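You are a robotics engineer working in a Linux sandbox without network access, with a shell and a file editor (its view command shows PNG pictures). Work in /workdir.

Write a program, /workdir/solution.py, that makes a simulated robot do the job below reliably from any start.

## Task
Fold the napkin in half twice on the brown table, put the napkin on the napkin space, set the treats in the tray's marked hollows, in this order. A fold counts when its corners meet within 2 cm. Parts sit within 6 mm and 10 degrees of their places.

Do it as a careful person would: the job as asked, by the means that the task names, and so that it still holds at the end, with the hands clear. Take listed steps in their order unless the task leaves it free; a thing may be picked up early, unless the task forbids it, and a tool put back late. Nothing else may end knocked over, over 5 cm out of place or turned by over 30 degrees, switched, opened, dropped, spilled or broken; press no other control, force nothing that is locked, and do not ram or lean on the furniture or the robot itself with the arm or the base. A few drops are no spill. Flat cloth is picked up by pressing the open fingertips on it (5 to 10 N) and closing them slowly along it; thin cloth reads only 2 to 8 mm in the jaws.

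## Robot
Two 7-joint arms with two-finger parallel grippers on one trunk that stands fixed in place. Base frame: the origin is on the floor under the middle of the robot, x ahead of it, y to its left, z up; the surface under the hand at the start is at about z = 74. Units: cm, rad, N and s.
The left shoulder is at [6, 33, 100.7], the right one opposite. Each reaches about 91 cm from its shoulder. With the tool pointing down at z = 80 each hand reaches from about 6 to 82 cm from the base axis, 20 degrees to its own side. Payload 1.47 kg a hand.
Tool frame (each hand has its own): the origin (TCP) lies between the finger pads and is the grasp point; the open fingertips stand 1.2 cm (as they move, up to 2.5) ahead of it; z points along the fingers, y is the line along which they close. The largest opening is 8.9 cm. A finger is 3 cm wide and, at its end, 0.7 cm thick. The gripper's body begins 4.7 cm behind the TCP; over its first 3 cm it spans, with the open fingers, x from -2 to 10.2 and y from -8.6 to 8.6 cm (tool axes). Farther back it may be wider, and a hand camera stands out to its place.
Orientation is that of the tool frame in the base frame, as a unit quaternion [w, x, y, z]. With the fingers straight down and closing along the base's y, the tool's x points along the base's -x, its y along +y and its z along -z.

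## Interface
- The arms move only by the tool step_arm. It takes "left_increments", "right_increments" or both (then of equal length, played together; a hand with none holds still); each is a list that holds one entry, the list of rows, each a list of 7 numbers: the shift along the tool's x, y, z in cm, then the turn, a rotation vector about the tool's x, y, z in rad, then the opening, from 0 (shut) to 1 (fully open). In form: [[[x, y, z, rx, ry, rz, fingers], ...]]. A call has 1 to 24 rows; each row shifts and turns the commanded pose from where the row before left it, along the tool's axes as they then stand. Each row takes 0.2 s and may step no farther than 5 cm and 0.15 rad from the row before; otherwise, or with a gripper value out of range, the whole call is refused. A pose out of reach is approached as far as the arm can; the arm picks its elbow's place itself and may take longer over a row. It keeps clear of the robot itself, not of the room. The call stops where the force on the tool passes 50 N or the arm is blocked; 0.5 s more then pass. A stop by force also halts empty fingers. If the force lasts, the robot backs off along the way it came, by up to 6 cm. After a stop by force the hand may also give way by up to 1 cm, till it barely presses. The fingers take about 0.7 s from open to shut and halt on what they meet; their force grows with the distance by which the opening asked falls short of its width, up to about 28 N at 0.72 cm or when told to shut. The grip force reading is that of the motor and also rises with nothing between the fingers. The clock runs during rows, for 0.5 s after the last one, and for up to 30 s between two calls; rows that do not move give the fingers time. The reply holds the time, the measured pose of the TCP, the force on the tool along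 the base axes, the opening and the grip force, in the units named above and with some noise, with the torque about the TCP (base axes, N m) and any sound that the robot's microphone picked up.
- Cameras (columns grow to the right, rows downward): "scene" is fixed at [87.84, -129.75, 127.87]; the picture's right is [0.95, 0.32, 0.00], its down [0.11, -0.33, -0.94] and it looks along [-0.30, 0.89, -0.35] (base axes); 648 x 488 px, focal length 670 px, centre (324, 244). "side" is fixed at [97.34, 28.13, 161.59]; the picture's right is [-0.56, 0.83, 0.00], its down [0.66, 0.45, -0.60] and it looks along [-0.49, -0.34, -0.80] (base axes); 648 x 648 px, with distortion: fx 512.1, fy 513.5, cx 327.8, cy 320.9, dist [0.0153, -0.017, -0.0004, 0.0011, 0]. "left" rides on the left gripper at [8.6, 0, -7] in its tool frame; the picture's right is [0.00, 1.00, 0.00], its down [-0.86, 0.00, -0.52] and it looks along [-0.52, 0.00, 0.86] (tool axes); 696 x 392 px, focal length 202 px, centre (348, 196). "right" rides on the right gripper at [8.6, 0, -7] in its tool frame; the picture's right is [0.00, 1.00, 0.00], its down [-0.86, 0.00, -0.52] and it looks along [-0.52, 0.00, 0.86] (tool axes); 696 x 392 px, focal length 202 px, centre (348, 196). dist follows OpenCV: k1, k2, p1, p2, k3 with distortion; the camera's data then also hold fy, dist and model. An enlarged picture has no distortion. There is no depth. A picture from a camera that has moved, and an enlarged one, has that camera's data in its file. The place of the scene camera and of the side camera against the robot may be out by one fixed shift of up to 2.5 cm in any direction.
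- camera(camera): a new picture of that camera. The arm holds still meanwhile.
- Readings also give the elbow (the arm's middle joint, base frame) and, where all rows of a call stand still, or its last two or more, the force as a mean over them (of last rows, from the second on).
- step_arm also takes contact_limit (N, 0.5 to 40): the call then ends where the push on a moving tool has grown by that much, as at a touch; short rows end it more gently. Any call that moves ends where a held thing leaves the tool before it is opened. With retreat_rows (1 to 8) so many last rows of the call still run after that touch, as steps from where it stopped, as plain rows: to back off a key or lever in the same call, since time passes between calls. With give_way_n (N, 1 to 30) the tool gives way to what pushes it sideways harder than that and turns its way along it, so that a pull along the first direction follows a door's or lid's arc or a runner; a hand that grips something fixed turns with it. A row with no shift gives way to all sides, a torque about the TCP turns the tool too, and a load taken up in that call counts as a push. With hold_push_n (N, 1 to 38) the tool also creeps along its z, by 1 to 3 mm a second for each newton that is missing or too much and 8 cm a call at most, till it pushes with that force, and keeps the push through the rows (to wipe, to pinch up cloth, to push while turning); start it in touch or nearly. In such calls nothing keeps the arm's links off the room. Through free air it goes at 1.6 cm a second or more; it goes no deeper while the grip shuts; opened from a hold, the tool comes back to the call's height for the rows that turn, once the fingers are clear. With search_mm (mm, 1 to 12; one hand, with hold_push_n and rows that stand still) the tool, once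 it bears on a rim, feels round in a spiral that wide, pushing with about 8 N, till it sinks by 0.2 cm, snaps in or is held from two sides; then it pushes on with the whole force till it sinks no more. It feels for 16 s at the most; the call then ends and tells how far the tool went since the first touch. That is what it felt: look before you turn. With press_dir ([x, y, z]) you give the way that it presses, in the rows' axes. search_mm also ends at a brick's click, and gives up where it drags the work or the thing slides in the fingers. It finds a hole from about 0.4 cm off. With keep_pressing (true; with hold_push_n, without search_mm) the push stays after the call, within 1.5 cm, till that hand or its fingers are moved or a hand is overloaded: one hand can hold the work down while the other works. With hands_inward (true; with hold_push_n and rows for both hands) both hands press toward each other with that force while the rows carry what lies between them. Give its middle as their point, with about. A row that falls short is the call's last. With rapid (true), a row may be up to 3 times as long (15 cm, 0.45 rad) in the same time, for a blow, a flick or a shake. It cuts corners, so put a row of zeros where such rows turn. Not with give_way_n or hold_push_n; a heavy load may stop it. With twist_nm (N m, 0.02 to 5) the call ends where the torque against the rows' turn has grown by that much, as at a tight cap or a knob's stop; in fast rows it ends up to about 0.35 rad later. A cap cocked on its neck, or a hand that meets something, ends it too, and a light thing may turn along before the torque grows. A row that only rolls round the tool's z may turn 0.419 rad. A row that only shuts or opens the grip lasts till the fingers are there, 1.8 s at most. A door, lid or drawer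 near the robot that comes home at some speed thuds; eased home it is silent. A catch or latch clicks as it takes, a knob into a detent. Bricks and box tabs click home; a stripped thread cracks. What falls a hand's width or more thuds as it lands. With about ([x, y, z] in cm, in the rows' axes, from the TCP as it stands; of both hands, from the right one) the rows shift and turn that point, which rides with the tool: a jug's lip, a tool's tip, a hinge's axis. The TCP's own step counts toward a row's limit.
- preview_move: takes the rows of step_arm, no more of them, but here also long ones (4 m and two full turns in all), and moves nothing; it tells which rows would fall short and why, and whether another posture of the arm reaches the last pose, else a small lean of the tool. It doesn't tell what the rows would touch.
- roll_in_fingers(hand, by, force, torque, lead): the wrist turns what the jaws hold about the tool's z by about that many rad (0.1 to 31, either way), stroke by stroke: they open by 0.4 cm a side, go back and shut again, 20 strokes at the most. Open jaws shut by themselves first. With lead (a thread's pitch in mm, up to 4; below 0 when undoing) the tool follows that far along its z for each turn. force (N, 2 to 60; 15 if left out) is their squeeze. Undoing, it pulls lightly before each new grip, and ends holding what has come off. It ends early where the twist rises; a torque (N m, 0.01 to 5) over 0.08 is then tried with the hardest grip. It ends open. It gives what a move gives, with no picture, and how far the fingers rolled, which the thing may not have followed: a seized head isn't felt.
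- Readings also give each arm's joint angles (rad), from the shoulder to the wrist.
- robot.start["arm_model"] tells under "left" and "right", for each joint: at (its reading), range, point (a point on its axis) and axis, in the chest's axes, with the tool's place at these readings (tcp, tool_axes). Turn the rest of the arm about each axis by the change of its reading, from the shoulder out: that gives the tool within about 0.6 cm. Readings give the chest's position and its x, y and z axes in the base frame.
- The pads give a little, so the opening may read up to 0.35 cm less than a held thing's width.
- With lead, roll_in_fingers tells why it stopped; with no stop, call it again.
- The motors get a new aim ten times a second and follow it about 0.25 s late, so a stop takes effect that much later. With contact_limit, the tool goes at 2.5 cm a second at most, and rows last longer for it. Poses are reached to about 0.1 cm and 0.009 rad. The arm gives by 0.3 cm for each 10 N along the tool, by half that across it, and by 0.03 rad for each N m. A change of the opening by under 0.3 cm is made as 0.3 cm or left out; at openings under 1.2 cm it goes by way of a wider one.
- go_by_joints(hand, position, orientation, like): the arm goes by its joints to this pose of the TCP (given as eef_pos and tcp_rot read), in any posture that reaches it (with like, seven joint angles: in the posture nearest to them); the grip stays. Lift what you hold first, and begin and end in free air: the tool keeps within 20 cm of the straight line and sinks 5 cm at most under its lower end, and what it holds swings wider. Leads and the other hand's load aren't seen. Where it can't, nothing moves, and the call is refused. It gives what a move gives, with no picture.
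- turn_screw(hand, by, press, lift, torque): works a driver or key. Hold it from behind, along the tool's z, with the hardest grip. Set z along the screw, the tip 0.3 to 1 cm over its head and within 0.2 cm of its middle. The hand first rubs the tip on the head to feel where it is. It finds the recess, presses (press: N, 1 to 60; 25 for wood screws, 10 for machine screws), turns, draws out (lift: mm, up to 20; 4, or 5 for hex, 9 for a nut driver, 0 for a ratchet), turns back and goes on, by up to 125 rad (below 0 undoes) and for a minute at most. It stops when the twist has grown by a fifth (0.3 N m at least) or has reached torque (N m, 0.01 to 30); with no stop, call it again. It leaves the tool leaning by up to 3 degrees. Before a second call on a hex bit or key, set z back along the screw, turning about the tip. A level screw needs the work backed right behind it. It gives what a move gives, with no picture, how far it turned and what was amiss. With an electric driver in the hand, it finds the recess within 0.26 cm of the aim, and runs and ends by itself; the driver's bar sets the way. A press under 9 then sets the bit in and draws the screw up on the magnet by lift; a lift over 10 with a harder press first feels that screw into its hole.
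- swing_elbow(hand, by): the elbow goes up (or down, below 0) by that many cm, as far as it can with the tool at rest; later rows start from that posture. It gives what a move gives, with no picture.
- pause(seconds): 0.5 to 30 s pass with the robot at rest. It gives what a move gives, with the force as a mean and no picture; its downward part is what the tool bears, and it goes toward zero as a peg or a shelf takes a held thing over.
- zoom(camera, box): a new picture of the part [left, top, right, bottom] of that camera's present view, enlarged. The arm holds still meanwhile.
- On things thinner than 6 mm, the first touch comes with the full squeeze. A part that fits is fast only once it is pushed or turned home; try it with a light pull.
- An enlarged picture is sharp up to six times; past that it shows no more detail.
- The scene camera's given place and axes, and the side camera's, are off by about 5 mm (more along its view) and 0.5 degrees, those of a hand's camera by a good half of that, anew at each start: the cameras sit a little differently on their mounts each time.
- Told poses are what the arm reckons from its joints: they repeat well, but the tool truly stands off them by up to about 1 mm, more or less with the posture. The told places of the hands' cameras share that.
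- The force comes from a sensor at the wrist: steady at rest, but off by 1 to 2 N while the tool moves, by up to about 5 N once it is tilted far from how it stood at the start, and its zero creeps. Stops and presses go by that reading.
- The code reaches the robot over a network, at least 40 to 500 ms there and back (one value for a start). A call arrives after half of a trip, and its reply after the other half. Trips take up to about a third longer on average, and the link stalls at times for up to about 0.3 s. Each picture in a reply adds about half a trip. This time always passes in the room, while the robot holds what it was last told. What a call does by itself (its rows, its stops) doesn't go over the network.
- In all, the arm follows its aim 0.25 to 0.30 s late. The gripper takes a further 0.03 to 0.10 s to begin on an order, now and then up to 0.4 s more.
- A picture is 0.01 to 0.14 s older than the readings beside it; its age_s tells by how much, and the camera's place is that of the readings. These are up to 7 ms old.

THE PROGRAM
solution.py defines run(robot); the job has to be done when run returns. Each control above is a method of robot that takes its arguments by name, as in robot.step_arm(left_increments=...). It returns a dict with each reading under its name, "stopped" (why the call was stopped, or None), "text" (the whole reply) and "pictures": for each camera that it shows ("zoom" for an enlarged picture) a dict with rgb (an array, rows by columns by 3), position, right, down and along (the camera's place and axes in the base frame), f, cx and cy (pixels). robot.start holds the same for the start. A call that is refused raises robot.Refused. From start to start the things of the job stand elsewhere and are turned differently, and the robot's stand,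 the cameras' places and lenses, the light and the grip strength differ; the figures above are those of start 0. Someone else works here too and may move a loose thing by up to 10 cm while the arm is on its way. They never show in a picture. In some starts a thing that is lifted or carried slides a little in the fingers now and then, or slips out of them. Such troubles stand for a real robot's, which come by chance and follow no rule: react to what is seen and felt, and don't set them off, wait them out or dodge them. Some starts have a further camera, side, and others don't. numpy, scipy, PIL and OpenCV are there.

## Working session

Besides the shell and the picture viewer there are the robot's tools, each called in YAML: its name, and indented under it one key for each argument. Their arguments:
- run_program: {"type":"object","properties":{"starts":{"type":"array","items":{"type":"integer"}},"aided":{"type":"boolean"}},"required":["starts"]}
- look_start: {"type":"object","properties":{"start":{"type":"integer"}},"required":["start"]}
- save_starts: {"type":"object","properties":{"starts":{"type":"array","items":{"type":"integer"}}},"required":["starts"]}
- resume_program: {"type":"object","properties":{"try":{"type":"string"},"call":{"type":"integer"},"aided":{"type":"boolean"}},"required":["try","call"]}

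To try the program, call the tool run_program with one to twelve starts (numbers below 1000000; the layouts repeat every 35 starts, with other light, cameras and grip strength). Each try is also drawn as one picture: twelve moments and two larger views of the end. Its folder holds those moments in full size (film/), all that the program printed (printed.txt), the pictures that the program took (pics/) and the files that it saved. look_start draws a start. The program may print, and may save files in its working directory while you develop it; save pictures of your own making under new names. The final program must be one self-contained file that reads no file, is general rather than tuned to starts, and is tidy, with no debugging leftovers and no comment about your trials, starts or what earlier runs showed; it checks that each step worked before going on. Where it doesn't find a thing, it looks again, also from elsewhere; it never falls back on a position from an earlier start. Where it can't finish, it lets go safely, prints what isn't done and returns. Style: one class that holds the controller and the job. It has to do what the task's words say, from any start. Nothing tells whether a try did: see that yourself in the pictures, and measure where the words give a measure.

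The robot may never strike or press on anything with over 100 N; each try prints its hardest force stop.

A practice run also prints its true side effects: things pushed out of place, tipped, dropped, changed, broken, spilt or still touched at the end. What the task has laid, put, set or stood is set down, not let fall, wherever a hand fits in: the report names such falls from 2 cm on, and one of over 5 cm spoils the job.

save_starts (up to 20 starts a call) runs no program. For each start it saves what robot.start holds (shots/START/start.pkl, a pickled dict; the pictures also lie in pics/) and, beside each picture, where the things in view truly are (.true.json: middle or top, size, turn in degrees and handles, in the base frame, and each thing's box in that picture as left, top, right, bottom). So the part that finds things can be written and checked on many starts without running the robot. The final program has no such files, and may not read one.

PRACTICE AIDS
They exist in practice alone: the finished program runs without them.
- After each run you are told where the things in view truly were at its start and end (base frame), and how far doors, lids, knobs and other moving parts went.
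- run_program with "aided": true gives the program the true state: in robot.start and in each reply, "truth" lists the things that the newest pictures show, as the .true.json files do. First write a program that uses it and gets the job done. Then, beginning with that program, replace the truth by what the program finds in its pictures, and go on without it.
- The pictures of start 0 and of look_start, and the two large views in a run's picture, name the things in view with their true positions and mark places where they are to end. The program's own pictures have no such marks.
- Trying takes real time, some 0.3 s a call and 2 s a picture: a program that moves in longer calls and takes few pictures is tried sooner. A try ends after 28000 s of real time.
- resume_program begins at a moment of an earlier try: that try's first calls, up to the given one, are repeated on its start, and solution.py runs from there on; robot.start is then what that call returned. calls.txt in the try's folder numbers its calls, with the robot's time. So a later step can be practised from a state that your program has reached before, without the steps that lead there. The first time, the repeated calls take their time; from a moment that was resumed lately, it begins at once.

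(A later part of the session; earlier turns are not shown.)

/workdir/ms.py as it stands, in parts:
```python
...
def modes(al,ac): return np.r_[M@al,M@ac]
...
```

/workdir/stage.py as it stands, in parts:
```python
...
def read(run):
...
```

```bash
cd /workdir && cat src/a_head.py src/g_cloth.py
```

```text
"""Fold a napkin twice, lay it on its space in the tray, then set the treats in their hollows."""
import functools
import itertools
from collections import namedtuple

import cv2
import numpy as np
from scipy import ndimage, optimize
from scipy.spatial.transform import Rotation

HANDS = ('left', 'right')
UP = np.array([0., 0., 1.])
TABLE = 74.0
FULL_OPENING = 8.89
CAMERA_IN_TOOL = np.array([8.6, 0., -7.])
CLEAR_RAY = np.array([-0.24, 0., 0.97])  # middle of the view that the fingers leave free (tool axes)
REST_POSTURE = np.array([0., 0., 0., 2., 0., 1., 0.])
EASY_REACH = 83  # from a shoulder along the table
HANDY = np.array([42., 12.])  # where both hands work with ease
MOUNT_ERROR = np.array([0.25, 0.25, 0.3, 0.005, 0.005, 0.005])  # usual shift and turn of a hand camera

NAPKIN, PITCH, BAND = 32.0, 6.4, 1.8  # side, and spacing and width of its green bands


class Failed(Exception):
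    """A step could not be done."""


def heading(degrees):
    return np.array([np.cos(np.radians(degrees)), np.sin(np.radians(degrees)), 0.])


def bearing(v):
    return np.degrees(np.arctan2(v[1], v[0]))


def wrap(degrees, period=360.):
    return (degrees + period / 2) % period - period / 2


def tilt(direction):
    return np.degrees(np.arccos(np.clip(direction[2], -1, 1)))


def at(point, z):
    return np.array([point[0], point[1], z], float)


def apart(a, b):
    return np.hypot(a[0] - b[0], a[1] - b[1])


def turn(axis, degrees):
    return Rotation.from_rotvec(np.asarray(axis) * np.radians(degrees)).as_matrix()


def leaning(toward, degrees):
    """Rotation that tips the hand's body toward a bearing."""
    return turn(heading(toward + 90), degrees)


def pointing_down(camera_side):
    """Tool axes with the fingers straight down and the camera on the given bearing."""
    return np.stack([heading(camera_side), heading(camera_side - 90), -UP], axis=1)


def lean_of(axes):
    """Degrees by which a hand's body leans away from its camera's side."""
    return np.degrees(np.arctan2(axes[2, 0], -axes[2, 2]))


def tip_ahead(opening):
    """How far the fingertips stand ahead of the TCP."""
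    return np.interp(opening, [0, 3, 4.5, 6, 7, 8, 8.9], [2.5, 2.47, 2.36, 2.15, 1.9, 1.6, 1.2])


def redness(rgb):
    return (rgb[..., 0] - rgb[..., 1]) / (rgb[..., 0] + rgb[..., 1] + 20)


def plaid(along, across):
    """The napkin's redness at these distances from a crossing of its bands."""
    band = [np.clip(0.5 + 5 * (BAND / 2 - np.abs(wrap(d, PITCH))), 0, 1) for d in (along[:, None], across[None, :])]
    return (0.6 - np.maximum(*band)).astype(np.float32)


def best_match(image, template):
    """Correlation of the template's best fit and the (row, column) of its middle there."""
    scores = cv2.matchTemplate(np.nan_to_num(image, nan=0.15), template, cv2.TM_CCOEFF_NORMED)
    row, column = np.unravel_index(scores.argmax(), scores.shape)
    scores = np.pad(scores, 1, mode='reflect')
    lines = scores[row:row + 3, column + 1], scores[row + 1, column:column + 3]
    fraction = [0.5 * (a - c) / min(a - 2 * b + c, -1e-6) for a, b, c in lines]
    return scores.max(), np.array([row, column]) + fraction + (np.array(template.shape) - 1) / 2


def place_of(places, index):
    return places[0, 0] + index[0] * (places[1, 0] - places[0, 0]) + index[1] * (places[0, 1] - places[0, 0])


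def brightness(rgb):
    return np.log(rgb[..., 1] + rgb[..., 2] + 40)


def yellowness(rgb):
    return 1.5 * np.log(rgb[..., 0] + rgb[..., 1] + 40)


def warmth(rgb):
    return np.log(np.maximum(rgb[..., 0] - rgb[..., 2], 0) + 40)


def depth_of_colour(rgb):
    return 2 * np.log((rgb[..., 0] + 20) / (rgb[..., 1] + rgb[..., 2] + 40))


def ring(radius, sign=1, centre=(0, 0)):
    """Outline rows (x, y, nx, ny); the normals point inward for sign 1."""
    out = np.array([heading(a)[:2] for a in np.arange(0, 360, 10)])
    return np.c_[centre + radius * out, -sign * out]


def polygon(corners, sign=1):
    """Outline rows of a counter-clockwise polygon."""
    rows = []
    for a, b in zip(np.array(corners, float), np.roll(corners, -1, axis=0)):
        length = np.linalg.norm(b - a)
        normal = sign * np.array([a[1] - b[1], b[0] - a[0]]) / length
        count = int(np.ceil(length / 0.6))
        rows += [np.r_[a + (b - a) * (n + 0.5) / count, normal] for n in range(count)]
    return np.array(rows)


def rectangle(length, width, sign=1, centre=(0, 0)):
    return polygon(np.array([(-1, -1), (1, -1), (1, 1), (-1, 1)]) * [length / 2, width / 2] + centre, sign)


def mirrored(side):
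    """Outline rows of a shape that is the same on both sides of its axis."""
    return polygon([(x, -y) for x, y in side] + side[::-1])


def placed(local, centre, angle):
    """Points given along and to the left of a bearing, in the base frame."""
    local = np.asarray(local, float)
    return centre + local[..., :1] * heading(angle) + local[..., 1:2] * heading(angle + 90)


def outside(points, centre, angle, size):
    """How far points lie outside a rectangle; below zero within it."""
    local = (points - centre) @ np.c_[heading(angle), heading(angle + 90)]
    return (np.abs(local) - np.divide(size, 2)).max(-1)


# How the hands hold a crease.
#   half: half their spacing; splay: how far each leans outward; skew: how far the jaws are turned off the crease
#   back_to_back: whether their cameras face away from each other
#   length: cloth that hangs from the fingertips; tilt: their lean as it touches down
#   drag, tail: how far it is drawn along while and after it is lowered
Hold = namedtuple('Hold', 'half splay back_to_back skew length tilt drag tail', defaults=[0] * 5)
CARRYING = Hold(0, {'right': 0}, True)
SCOOP_LEAN = 40
BITE = np.array([4.8, 3.0])  # where the folded napkin is taken hold of
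BULK = np.array([-0.7, 0.7])  # the folded napkin's middle, from that of its top layer's pattern
RUN_UP = 41.5, 56  # least and most distance from the tray's middle at which it is lined up

# How a fold is made.
#   size, result: the napkin before and after; offsets: of each pinch from its even place
#   marks: the crossing by each pinch, and how far that may shift the pinch along the crease
#   opening, rate: from where and by how much a row the jaws close; least: what they read with all layers in them
#   direction, lean: how it is best laid down; behind: where its middle then lies from the fingertips
#   quarter: the turn from there to its new bearing
Fold = namedtuple('Fold', 'hold size result offsets marks opening rate least direction lean behind quarter')
OPEN, STRIP, SQUARE = (NAPKIN, NAPKIN), (NAPKIN, NAPKIN / 2), (NAPKIN / 2, NAPKIN / 2)
FIRST_FOLD = Fold(Hold(14.0, {'left': 0, 'right': 0}, False, skew=-8, length=13.7, tilt=15, drag=2.0, tail=0.7),
                  OPEN, STRIP, offsets={'left': (-0.08, 0), 'right': (-0.17, 0)},
                  marks={'left': (-12.8, 0.7), 'right': (12.8, 0.7)},
                  opening=4.6, rate=0.575, least=0.08, direction=110, lean=35, behind=5.3, quarter=90)
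SECOND_FOLD = Fold(Hold(5.7, {'left': 12, 'right': 12}, True, skew=-3, length=12.0, tilt=25, drag=3.5, tail=3.0),
                   STRIP, SQUARE, offsets={'left': (-0.2, 0.3), 'right': (-0.2, -0.6)},
                   marks={'left': (-1.6, 0), 'right': (4.8, 0.7)},
                   opening=8.0, rate=0.42, least=0.18, direction=200, lean=26, behind=3.35, quarter=0)


def on_crease(hold, middle, toward, lean=0., opening=None):
    """Waypoint with the shut fingertips on a crease that is to be laid down toward a bearing."""
    waypoint = {}
    for hand, splay in hold.splay.items():
        side = toward + (90 if hand == 'right' else -90)
        camera_side = hold.skew + (side if hold.back_to_back else toward - 90)
        axes = leaning(toward, lean) @ leaning(side, splay) @ pointing_down(camera_side)
        tip = middle + hold.half * heading(side) + 1.5 * np.sin(np.radians(splay)) * UP
        waypoint[hand] = tip - tip_ahead(0) * axes[:, 2], axes, opening
    return waypoint


def laying(hold, start, toward, end, direction, lean):
    """Two lists of (fingertips, bearing, lean): cloth is lifted and carried hanging, then laid flat up to end."""
    forward, run = heading(direction), hold.length + hold.drag
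    touch = end - (run + hold.tail) * forward
    hanging = touch - 1.5 * forward + (hold.length + 2) * UP
    carried = [(at(start + share * (hanging - start), hanging[2]), toward + share * (direction - toward),
                hold.tilt * share ** 2) for share in np.linspace(0, 1, 9)] + [(hanging, direction, hold.tilt)]
    sinking = [(touch + run * (1 - (1 - share) ** 1.4) * forward + height * UP,
                direction, np.interp(share, (0.3, 0.9), (hold.tilt, lean)))
               for share, height in np.linspace((0, hold.length - 0.3), (1, 1.5), 9)]
    return carried, sinking + [(end + z * UP, direction, lean) for z in (1.5, 1 + lean / 150)]


def leaving(tip, toward, lean):
    """(fingertips, bearing, lean, opening) by which a crease that has been laid down is let go."""
    steps = [(tip, toward, lean, opening) for opening in np.interp(range(4), (0, 2), (1.3, 4 - lean / 16))]
    return steps + [(tip + ahead * heading(toward) + rise * UP, toward, lean * (rise < 5), None)
                    for ahead, rise in ((2, 1.8), (2 + lean / 25, 3.7), (3 + lean / 25, 12))]


def lining_up(middle, angle, place, direction):
    """(middle, bearing) of the folded napkin as it is first turned and then slid."""
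    return ([(middle, turned) for turned in np.linspace(angle, direction, 2 + int(abs(direction - angle) / 4))]
            + [(point, direction) for point in np.linspace(middle, place, 2 + int(apart(middle, place) / 3))[1:]])


def scooping(bite, toward, ahead, opening, rise=0.):
    """Waypoint with the lower fingertip just off the table, this far ahead of where it is to take hold."""
    axes = on_crease(CARRYING, bite, toward, SCOOP_LEAN)['right'][1]
    lower = leaning(toward, SCOOP_LEAN) @ heading(toward)
    lip = at(bite + ahead * heading(toward), TABLE + 0.08 - 0.7 * lower[2] + rise)
    return {'right': (lip - lower * opening / 2 - axes[:, 2] * tip_ahead(opening), axes, opening)}


def drawing(start, toward, end, direction):
    """(fingertips, bearing, lean) by which scooped cloth is drawn low along the table and over the tray's rim."""
    length, steps = apart(start, end), []
    for rest in np.linspace(length - 0.3, 0, 16):
        height = np.interp(rest, (0, 2, 9, length - 9, length - 3), (2.3, 2.6, 3.5, 3.5, 1.5))
        steps.append((at(end + (start - end) * rest / length, TABLE + height),
                      direction + (toward - direction) * rest / length, np.interp(rest, (5, 13), (28, SCOOP_LEAN))))
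    return steps + [(at(end, TABLE + 2), direction, 28)]


# outline, level: what is seen from above and how high it lies; bulge: how round it is there; turns: bearings to try
# tint: green's share between blue and red; squeeze: opening asked of the jaws; grip: height of the fingertips
Treat = namedtuple('Treat', 'outline level bulge turns features least tint width squeeze height grip hollow')
CARROT = mirrored([(-5.93, 0.9), (-4.73, 1.26), (1.07, 1.15), (4.82, 0.85), (5.77, 0.28)])
BOTTLE = mirrored([(-5.35, 2.4), (1.0, 2.4), (3.3, 1.5), (4.4, 1.5)])
FALLEN = 'fallen milk'
PIE = np.r_[ring(2.13, -1), polygon([heading(36 * n)[:2] * (0.95 if n % 2 else 2.0) for n in range(10)])]
TREATS = {
    'carrot': Treat(CARROT, level=1.1, bulge=1.1, turns=range(0, 360, 6), features=[warmth], least=0.78,
                    tint=(0.2, 0.6), width=2.3, squeeze=1.5, height=2.5, grip=0.2, hollow=(4.43, 0.)),
    'pie': Treat(PIE, level=2.7, bulge=0, turns=range(0, 72, 9), features=[brightness], least=0.45,
                 tint=None, width=5.4, squeeze=4.9, height=2.9, grip=1.25, hollow=(9.62, -4.5)),
    'apple': Treat(ring(2.65), level=2.6, bulge=2.8, turns=[0], features=[redness, depth_of_colour], least=0.5,
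                   tint=(-0.6, 0.18), width=5.5, squeeze=4.0, height=4.8, grip=1.3, hollow=(17.03, -4.5)),
    'orange': Treat(ring(2.8), level=2.2, bulge=2.2, turns=[0], features=[warmth, depth_of_colour, yellowness],
                    least=0.55, tint=(0.2, 0.8), width=5.5, squeeze=3.8, height=4.4, grip=1.25, hollow=(17.03, 6.2)),
    'milk': Treat(ring(1.62), level=10.2, bulge=0, turns=[0], features=[redness, depth_of_colour], least=0.6,
                  tint=(-0.6, 0.18), width=4.8, squeeze=4.0, height=10.4, grip=4.0, hollow=(9.62, 6.2)),
    FALLEN: Treat(BOTTLE, level=2.4, bulge=2.0, turns=range(0, 360, 6), features=[brightness], least=0.7,
                  tint=None, width=4.8, squeeze=4.0, height=4.8, grip=0.4, hollow=(9.62, 6.2)),
}
WANTED, LONG = [name for name in TREATS if name != FALLEN], ('carrot', FALLEN)
STEMS = {'apple': 2.5, 'orange': 2.2}  # how far the dark stalk or calyx lies from the fruit's middle
ASKEW = 12  # degrees by which a stem may seem to lean
DIRECTIONS = np.array([np.sqrt(1 - z * z) * heading(137.508 * n) + z * UP
                       for n, z in enumerate(np.linspace(1, -1, 3000))])
TRAY_TOP, TRAY_FLOOR, TRAY_SIZE = TABLE + 1.8, TABLE + 0.8, (41.3, 23.0)
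NAPKIN_SPACE, SPACE_SIDE = (-9.15, 0.), 20.85
TRAY_FRAME = np.r_[rectangle(*TRAY_SIZE), rectangle(SPACE_SIDE, SPACE_SIDE, -1, NAPKIN_SPACE),
                   rectangle(3.2, 14, -1, TREATS['carrot'].hollow)]
HOLLOWS = {name: ring(radius, -1, TREATS[name].hollow)
           for name, radius in (('pie', 2.6), ('apple', 2.4), ('orange', 2.4), ('milk', 2.55))}


def in_hand_boxes(opening):
    """The room that a hand takes, as (lowest, highest) corners in the tool's axes."""
    return np.array([((-1.5, -opening / 2 - 1.0, -1), (1.5, opening / 2 + 1.0, 2.5)),
                     ((-2, -opening / 2 - 2.5, -4), (2, opening / 2 + 2.5, -1)),
                     ((-2, -8.6, -11), (2, 8.6, -4)),
                     ((2, -3, -13), (10.5, 3, -4.7)),
                     ((-4.5, -6.5, -26), (4.5, 6.5, -7.7))])


def surface(name, centre, angle):
    """Points on the sides and top of a treat whose outline lies at this place."""
    treat = TREATS[name]
    shape = treat.outline if name in LONG else ring(treat.width / 2)
    sections = [(1, treat.level), (0.6, treat.height)]
    if name == 'milk':
        sections = [(1, 2), (1, 4), (1, 6), (0.8, 8), (0.7, treat.height)]
    return np.concatenate([placed(size * shape[::2, :2], centre + (z - treat.level) * UP, angle)
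                           for size, z in sections])


def holding(name, centre, floor, side, lean, roll=0.):
    """Pose of the hand round a treat that stands on a floor, with the camera on the given side."""
    treat = TREATS[name]
    axes = turn(heading(side), roll) @ leaning(side + 180, lean) @ pointing_down(side)
    lowest = np.abs(axes[2]) @ [1.3, treat.width / 2 + 0.5, tip_ahead(treat.width)]
    contact = at(centre, floor + min(treat.level, treat.grip + 1.5))
    return contact + axes[:, 2] * (floor + treat.grip + lowest - contact[2]) / axes[2, 2], axes


def clearance(position, axes, opening, obstacles):
< truncated lines 305-322 >
...         return found
        raise Failed('I do not see the napkin lie flat with its corners together')

    def hindrance(self, waypoints, patches, things):
        """How badly these poses, and these patches (middle, bearing, size) of cloth, fit the arms and the things."""
        total = sum(max(0, 1.3 - outside(things, *patch).min(initial=99)) for patch in patches)
        for waypoint in waypoints:
            for hand, (position, axes, _) in waypoint.items():
                total += 2 * self.strain(hand, position, axes) + max(0, 2 - clearance(position, axes, 5, things))
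        return total

    def plan_fold(self, fold, middle, toward):
        """The (end, direction, lean) that suits this fold and the step after it best."""
        hold, things, (low, high) = fold.hold, self.things(), self.bounds
        size = hold.length + hold.drag + hold.tail + 5, fold.size[1] + 1.5

        def plan(values):
            return at(values, TABLE), values[2], np.clip(values[3], 0, fold.lean)

        def cost(values):
            end, direction, lean = plan(values)
            steps = sum(laying(hold, middle, toward, end, direction, lean), [])[::2]
            poses = [on_crease(hold, *step) for step in steps + leaving(*steps[-1])[-2:]]
            laid, bed = (end - distance * heading(direction) for distance in (fold.behind, size[0] / 2 - 3))
            rim = placed(rectangle(*size), bed, direction)
            if fold.result == STRIP:
                poses += [on_crease(SECOND_FOLD.hold, laid + z * UP, direction + 90) for z in (0, 14)]
            patches = [(tip, turned, (7, size[1])) for tip, turned, _ in steps[1:4]] + [(bed, direction, size)] * 4
            overhang = max(0, low[0] - rim[:, 0].min(), (rim[:, :2] - high).max())
            unusual = ((direction - fold.direction) / 20) ** 2 + ((values[3] - fold.lean) / 22) ** 2
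            return self.hindrance(poses, patches, things) + 4 * overhang + unusual + apart(end, HANDY) / 30

        fits, spread = [], np.r_[np.zeros((1, 4)), np.diag([-6, 8, 12, -8])]
        for place, share in (HANDY, 1), (middle[:2], 0.4):
            first = np.array([*place, fold.direction, share * fold.lean])
            fits.append(optimize.minimize(cost, first, method='Nelder-Mead',
                                          options=dict(initial_simplex=first + spread, xatol=0.3, fatol=0.03)))
        best = min(fits, key=lambda fit: fit.fun)
        self.note('plan', best.fun, best.x, best.nfev)
        return plan(best.x)

    def reaching(self, hold, *step):
        """Waypoint on a crease, with the right hand leant outward as far as its reach needs."""
        for more in range(0, 15, 2):
            waypoint = on_crease(hold._replace(splay=dict(hold.splay, right=hold.splay['right'] + more)), *step)
            if self.spare_reach('right', *waypoint['right'][:2]) > 0.9:
                break
        return waypoint

    def aim(self, fold):
        """Hover over the fold line and give each hand's pose on it as its own camera sees it, or None."""
        hold, (middle, toward, _) = fold.hold, self.napkin
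        hover = self.reaching(hold._replace(half=max(hold.half, 11)), middle + 13 * UP, toward, 0, fold.opening)
        if not all([self.travel(hand, *hover[hand]) for hand in HANDS]):
            return None
        poses = {}
        for hand in HANDS:
            mark, leeway = placed((0, fold.marks[hand][0]), middle, toward), fold.marks[hand][1]
            view = self.shoot(hand, mark, 18)
            whole = self.find_napkin(view, fold.size, middle, 11, [toward])
            seen = self.crossing(view, mark, toward, 2.2)
            self.note('mark', hand, None if seen is None else (seen, seen - mark))
            if seen is None or whole and abs((whole[0] - middle) @ heading(toward)) > 3:
                return None
            along, across = (seen - mark) @ np.c_[heading(toward), heading(toward + 90)]
            offset = np.add(fold.offsets[hand], (along, np.clip(across, -leeway, leeway)))
            poses[hand] = self.reaching(hold, placed(offset, middle, toward), toward)[hand]
        return poses

    def press(self, hands, openings, force=7):
        """Press the fingertips on the cloth while the jaws go through these openings, one a row."""
        self.opening.update(dict.fromkeys(hands, openings[-1]))
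        for _ in range(6):
            rows = [[[0] * 6 + [width / FULL_OPENING] for width in openings[:24]]]
            reply = self.call('step_arm', hold_push_n=force, **{hand + '_increments': rows for hand in hands})
            openings = openings[openings < max(map(self.width, hands))] if reply['stopped'] else openings[24:]
            if not len(openings):
                break

    def rise(self, hands, height):
        self.follow([{hand: (self.pose(hand)[0] + height * UP, self.pose(hand)[1], None) for hand in hands}])

    def pinch(self, fold, poses):
        """Press the open fingertips on the cloth and close them; if one hand misses, both smooth it and try again."""
        sunk = tip_ahead(0) - tip_ahead(fold.opening) - 0.9
        self.follow([{hand: (position + sunk * axes[:, 2] + z * UP, axes, fold.opening)
                      for hand, (position, axes, _) in poses.items()} for z in (5, 0)])
        closing = np.linspace(fold.opening, 0, round(fold.opening / fold.rate) + 1)
        for _ in range(4):
            self.press(HANDS, np.r_[[fold.opening] * 3, closing, 0, 0])
            self.note('pinch', [(hand, self.width(hand)) for hand in poses])
            if all(fold.least <= self.width(hand) < 1 for hand in HANDS):
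                return
            self.press(HANDS, np.linspace(1.2, fold.opening, 16))
        raise Failed('I cannot get hold of the napkin')

    def lead(self, hold, steps):
        """Take held cloth through these steps, going on after a stop for as long as it stays in the jaws."""
        route = [self.reaching(hold, *step) for step in steps]
        for _ in range(3):
            if self.follow(route, step=2.2) or min(self.width(hand) for hand in hold.splay) < 0.05:
                break
            here = self.pose('right')[0]
            route = route[np.argmin([np.linalg.norm(waypoint['right'][0] - here) for waypoint in route]):]

    def lay(self, hold, stages):
        for steps in stages:
            self.lead(hold, steps)
        self.follow([self.reaching(hold, *step) for step in leaving(*stages[-1][-1])])

    def slide(self, path, opening):
        """Press the open fingertips on the cloth and slide it along a path of (their middle, their bearing)."""
        height, routes = (tip_ahead(opening) + 0.5) * UP, []
        for hand, flip in itertools.product(HANDS, (90, -90)):
            poses = [(spot + height, pointing_down(line + flip)) for spot, line in path]
            cost = max(abs(wrap(bearing(axes[:, 0]) - self.outward(hand, position))) / 200
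                       + max(0, 1 - clearance(position, axes, opening, self.obstacles()))
                       + self.strain(hand, position, axes) for position, axes in poses)
            routes.append((cost + 0.4 * (hand == 'left'), hand, poses))
        _, hand, poses = min(routes, key=lambda route: route[0])
        self.note('slide', hand, _, path[0][0], path[-1][0] - path[0][0], path[-1][1] - path[0][1])
        if hand == 'left':
            self.park('right')
        if self.travel(hand, poses[0][0] + 5 * UP, poses[0][1], opening) and self.move(hand, *poses[0], step=1.5):
            route = [{hand: (*pose, None)} for pose in poses[:1] * 3 + poses + poses[-1:]]
            self.follow(route, step=0.8, hold_push_n=3.5)
        self.rise([hand], 5)
        if hand == 'left':
            self.park('left')

    def draw_nearer(self):
        """Pull the open napkin nearer by a corner, if the right hand cannot reach its middle line."""
        middle, toward, _ = self.napkin

        def lack(shift):
            position, axes, _ = on_crease(FIRST_FOLD.hold, middle + shift + 13 * UP, toward)['right']
            return 1 - self.spare_reach('right', position, axes)

        def cost(shift):
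            overhang = self.bounds[0][0] - placed(rectangle(*OPEN), middle + shift, toward)[:, 0].min()
            crowding = self.hindrance([], [(middle + shift, toward, OPEN)], self.things())
            return max(0, lack(shift)) + 3 * crowding + max(0, overhang) / 4 + np.linalg.norm(shift) / 5

        if lack(0) > 2.5:
            shifts = [length * heading(toward + aside) for length in range(2, 20) for aside in range(20, 71, 5)]
            shift = min(shifts, key=cost)
            corner = middle + 17 * heading(toward + 45)
            self.slide([(spot, bearing(shift) + 90) for spot in (corner, corner + shift)], 5)
            self.napkin = middle + shift, toward, OPEN
            self.see_napkin()

    def fold(self, fold):
        """Lift the napkin by its middle line, so that it hangs double, and lay it down again."""
        for _ in range(4):
            if fold.size == OPEN:
                self.make_way()
                self.draw_nearer()
            middle, toward = self.napkin[:2]
            end, direction, lean = self.plan_fold(fold, middle, toward)
            if poses := self.aim(fold):
                self.pinch(fold, poses)
                left, right = (position + tip_ahead(0) * axes[:, 2] for position, axes in map(self.pose, HANDS))
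                hold = fold.hold._replace(half=apart(left, right) / 2)
                self.lay(hold, laying(hold, (left + right) / 2, toward, end, direction, lean))
                self.napkin = end - fold.behind * heading(direction), direction + fold.quarter, fold.result
            self.park('left')
            self.see_napkin()
            if self.napkin[2] == fold.result:
                return
        raise Failed('I cannot see where to take hold of the napkin')

    def lane(self, start):
        """Place near start, and bearing, from which the folded napkin can be drawn straight over the tray's end."""
        way = bearing(self.tray[0] - start) % 360
        direction = way + wrap(self.tray[1] - way, 180)
        run_up = np.clip((self.tray[0] - start) @ heading(direction), *RUN_UP)
        return at(self.tray[0] - run_up * heading(direction), TABLE), direction

    def make_way(self):
        """Set aside the treats that stand where the folded napkin, or the hand that draws it, has to pass."""
        start, angle, size = self.napkin
        if size != SQUARE:
            start, angle = at(HANDY + (3, -2), TABLE), SECOND_FOLD.direction
        start = placed(BULK, start, angle)
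        (place, direction), space = self.lane(start), at(placed(NAPKIN_SPACE, *self.tray), TABLE)
        patches = [(*step, SQUARE) for step in lining_up(start, angle, place, direction)[2:]]
        patches.append(((place + space) / 2, direction, (apart(place, space) + 16, 17)))
        bite = placed(BITE - BULK, place, direction)
        poses = [scooping(bite, direction, ahead, 3, min(max(0, ahead - 4), 2))['right'][:2]
                 for ahead in np.arange(0, apart(place, space) + 4, 3)]

        def blocks(name):
            points = surface(name, *self.treats[name]) if name in self.treats else np.zeros((0, 3))
            return min([outside(points, *patch).min(initial=99) for patch in patches]
                       + [clearance(*pose, 3, points) for pose in poses]) < 1

        for attempt, name in itertools.product(range(4), WANTED):
            if blocks(name):
                self.locate(name)
            if blocks(name):
                self.fetch(name, attempt < 2, avoid=patches + [self.napkin, (at(HANDY, TABLE), 0, (32, 44))])
                self.locate(name)

    def shift_napkin(self, place, direction):
        """Slide the folded napkin to a place and bearing, with one fingertip holding its loose corners together."""
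        middle, angle, _ = self.napkin
        steps = lining_up(placed(BULK, middle, angle), angle, place, direction)
        self.slide([(placed((-5.0, 1.2), *step), step[1] + 90) for step in steps], 8)
        self.napkin = placed(-BULK, place, direction), direction, SQUARE
        self.see_napkin()

    def lies_at(self, place, direction, leeway):
        middle, angle, _ = self.napkin
        return apart(placed(BULK, middle, angle), place) < leeway and abs(angle - direction) < 9

    def scoop(self, bite, toward):
        """Slide one finger under the second crease and shut the other on it; True if all layers are in the jaws."""
        pose = functools.partial(scooping, bite, toward)
        if not self.travel('right', *pose(4.2, 4, 12)['right']):
            return False
        self.follow([pose(4.2, 4, rise) for rise in (4, 0)])
        self.follow([pose(0, opening) for opening in (*np.linspace(4, 0, 9), 0, 0)], step=0.7)
        self.note('scoop', self.width('right'))
        if self.width('right') > 0.175:
            return True
        self.follow([pose(0, opening) for opening in (1, 2, 3)] + [pose(5.2, 3, rise) for rise in (0.5, 10)], step=2)
        return False

    def nip(self, bite, toward):
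        """Gather a second crease that lies too flat to be scooped, from above; True if all layers are in the jaws."""
        position, axes, _ = on_crease(CARRYING, bite + 0.6 * heading(toward) + 1.2 * UP, toward)['right']
        if self.travel('right', position + 4 * UP, axes, 6) and self.move('right', position, step=1.5):
            self.press(['right'], np.r_[6, 6, 6, np.linspace(6, 0, 13), 0])
            self.note('scoop', self.width('right'), 'nip')
            if self.width('right') > 0.175:
                return True
            self.set_opening('right', np.linspace(1.2, 4, 5))
        self.rise(['right'], 6)
        return False

    def move_napkin(self):
        """Line the folded napkin up before the tray, draw it onto its space and set it square there."""
        grips = itertools.cycle((self.scoop, self.nip))
        for _ in range(7):
            self.view_tray()
            self.make_way()
            place, direction = self.lane(self.napkin[0])
            if not self.lies_at(place, direction, 2.5):
                self.shift_napkin(place, direction)
            bite, toward = placed(BITE, *self.napkin[:2]), self.napkin[1]
            if self.lies_at(place, direction, 2.5) and next(grips)(bite, toward):
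                break
            self.see_napkin()
        else:
            raise Failed('I cannot get hold of the folded napkin')
        space = at(placed(NAPKIN_SPACE, *self.tray), TRAY_FLOOR + 0.2)
        self.lay(CARRYING, [drawing(bite, toward, placed(BITE - BULK, space, direction), direction)])
        self.napkin = placed(-BULK, space, direction), direction, SQUARE
        self.see_napkin()
        for _ in range(3):
            self.shift_napkin(space, direction)
            if self.lies_at(space, direction, 0.4):
                break
        if not self.lies_at(space, direction, 2):
            raise Failed('The napkin does not lie on its space')
```

```bash
cd /workdir && cat > lva.py <<'E'
import sys,glob,re,numpy as np
from ms import modes
X=[]
for p in sys.argv[1:]:
  for r in sorted(glob.glob(f'runs/{p}*')):
    t=open(r+'/log.txt').read(); d={}; var=re.findall(r' VAR (.*)',t)[0]
    for tag,g,al,ac,z,top,w in re.findall(r'OFF (\S+) gap ([\d.]+) along \[(.*?)\] across \[(.*?)\] z \[(.*?)\] top (\S+) w (.*)',t):
        al,ac,z=(np.array(x.split(),float) for x in(al,ac,z))
        if tag!='free': al=-np.abs(al)
        d[tag]=modes(al,ac),al.mean(),float(top),w,float(g)
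    q={k:np.array(v.split(),float) for k,v in re.findall(r'TQ (\S+) (.*)',t)}
    c={tag:(float(g),modes(*(np.array(x.split(),float) for x in(al,ac)))) for tag,g,al,ac in re.findall(r'CLOTH (\S+) gap ([\d.]+) along \[(.*?)\] across \[(.*?)\]',t)}
    print(r[-4:],'%-10s'%var,'T',*[q[k][:2] for k in('l0','l2','mid','end')],'shift',q['end'][4:],d['p0'][3])
    print('     strip',c['strip'][1],' p0',d['p0'][0],'sq %.1f'%c['square'][0],c['square'][1])
E
python lva.py 074
```

```text
5880 -1 -1      T [-0.16 -0.01] [-0.15 -0.14] [-0.11 -0.02] [ 0.11  0.03] shift [-0.22 -0.28] 0.33 0.24
     strip [-31.95   0.10   0.00  -0.15   0.00   0.10]  p0 [ 0.08 -0.13  0.06 -0.99 -0.06  0.13] sq 1.0 [-0.30  0.10 -0.10 -0.90  0.10  0.10]
5919 -1 0       T [-0.30 -0.02] [-0.15 -0.07] [-0.15 -0.01] [ 0.04 -0.03] shift [-0.13 -0.20] 0.32 0.28
     strip [-31.70   0.10  -0.10  -0.30  -0.30   0.10]  p0 [ 0.42 -0.12  0.16 -1.03 -0.38  0.16] sq 0.9 [-0.10 -0.10  0.10 -0.75 -0.20  0.10]
5955 -1 1       T [-0.25 -0.00] [-0.22  0.15] [-0.13  0.18] [-0.02  0.01] shift [-0.08 -0.18] 0.25 0.25
     strip [-31.80  -0.20  -0.20  -0.30  -0.50   0.30]  p0 [-0.06 -0.17 -0.21 -1.33 -0.26  0.36] sq 1.1 [-0.55 -0.80 -0.30 -0.25 -0.50  0.60]
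5992 0 -1       T [-0.11  0.05] [-0.06 -0.12] [-0.02 -0.19] [ 0.08 -0.02] shift [-0.20 -0.24] 0.31 0.29
     strip [-31.80   0.00   0.00  -0.15   0.00   0.10]  p0 [ 0.81 -0.27 -0.05 -0.71  0.11 -0.13] sq 1.8 [ 0.10 -0.30 -1.30 -0.30  0.20 -1.20]
6053 0 0        T [-0.16  0.04] [-0.09 -0.11] [-0.00  0.19] [-0.02 -0.01] shift [-0.17 -0.28] 0.25 0.25
     strip [-31.95   0.00  -0.10  -0.20   0.20   0.40]  p0 [ 0.20 -0.06  0.19 -1.29  0.12  0.38] sq 1.1 [ 0.10 -0.20  0.00 -0.80  0.10  0.30]
6089 0 1        T [-0.08  0.03] [-0.07  0.11] [-0.03  0.14] [ 0.01  0.04] shift [-0.14 -0.35] 0.28 0.24
     strip [-31.95  -0.10  -0.20  -0.15   0.10   0.20]  p0 [ 0.58 -0.38  0.15 -0.82  0.13  0.16] sq 2.0 [-0.25 -0.40 -1.50 -0.65  0.00 -1.30]
6094 1 -1       T [-0.16 -0.00] [ 0.05 -0.13] [ 0.20 -0.17] [ 0.06 -0.05] shift [-0.21 -0.28] 0.20 0.20
     strip [-31.75   0.20   0.10  -0.10  -0.20   0.20]  p0 [-0.44  0.25 -0.50 -1.20 -0.19 -0.07] sq 2.9 [-1.75  0.20 -1.30 -1.45 -0.10 -0.60]
6125 1 0        T [-0.29  0.06] [ 0.14  0.02] [ 0.18  0.13] [ 0.01  0.08] shift [-0.23 -0.27] 0.24 0.24
     strip [-31.65   0.30   0.00  -0.15   0.00   0.10]  p0 [ 0.89  0.28  0.10 -0.60  0.22  0.03] sq 0.8 [ 0.45  0.20 -0.50 -0.10  0.20 -0.20]
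6167 1 1        T [-0.22  0.01] [ 0.19  0.12] [ 0.18  0.25] [ 0.10  0.09] shift [-0.26 -0.30] 0.56 0.20
     strip [-31.95   0.00  -0.10  -0.20   0.00   0.40]  p0 [ 0.79 -0.52  0.26 -0.49 -0.23 -0.11] sq 0.9 [ 0.05 -0.40 -0.70 -0.45 -0.10 -0.60]
6200 0 0        T [-0.14  0.08] [-0.01 -0.10] [ 0.09  0.17] [ 0.07  0.02] shift [-0.27 -0.30] 0.29 0.23
     strip [-31.85  -0.10   0.00  -0.20   0.00   0.20]  p0 [ 1.12 -0.41  0.15 -0.60  0.05  0.16] sq 1.1 [ 0.20 -0.50  0.10 -0.60 -0.10 -0.10]
6264 1 -1       T [-0.18  0.04] [ 0.18 -0.22] [ 0.21 -0.33] [-0.00 -0.11] shift [-0.11 -0.20] 0.23 0.23
     strip [-32.00  -0.10  -0.10  -0.05   0.00   0.30]  p0 [-0.55 -0.53 -0.66 -1.27 -0.02 -0.23] sq 3.3 [-1.50 -0.40 -2.00 -1.30  0.00 -1.40]
6298 -1 1       T [-0.28  0.11] [-0.17  0.14] [-0.18  0.27] [ 0.05  0.04] shift [-0.31 -0.22] 0.32 0.23
     strip [-31.90   0.00  -0.20   0.05   0.10   0.20]  p0 [ 1.19 -0.38 -0.03 -0.31  0.13  0.09] sq 0.6 [ 0.30 -0.40  0.00 -0.20  0.00  0.00]
```

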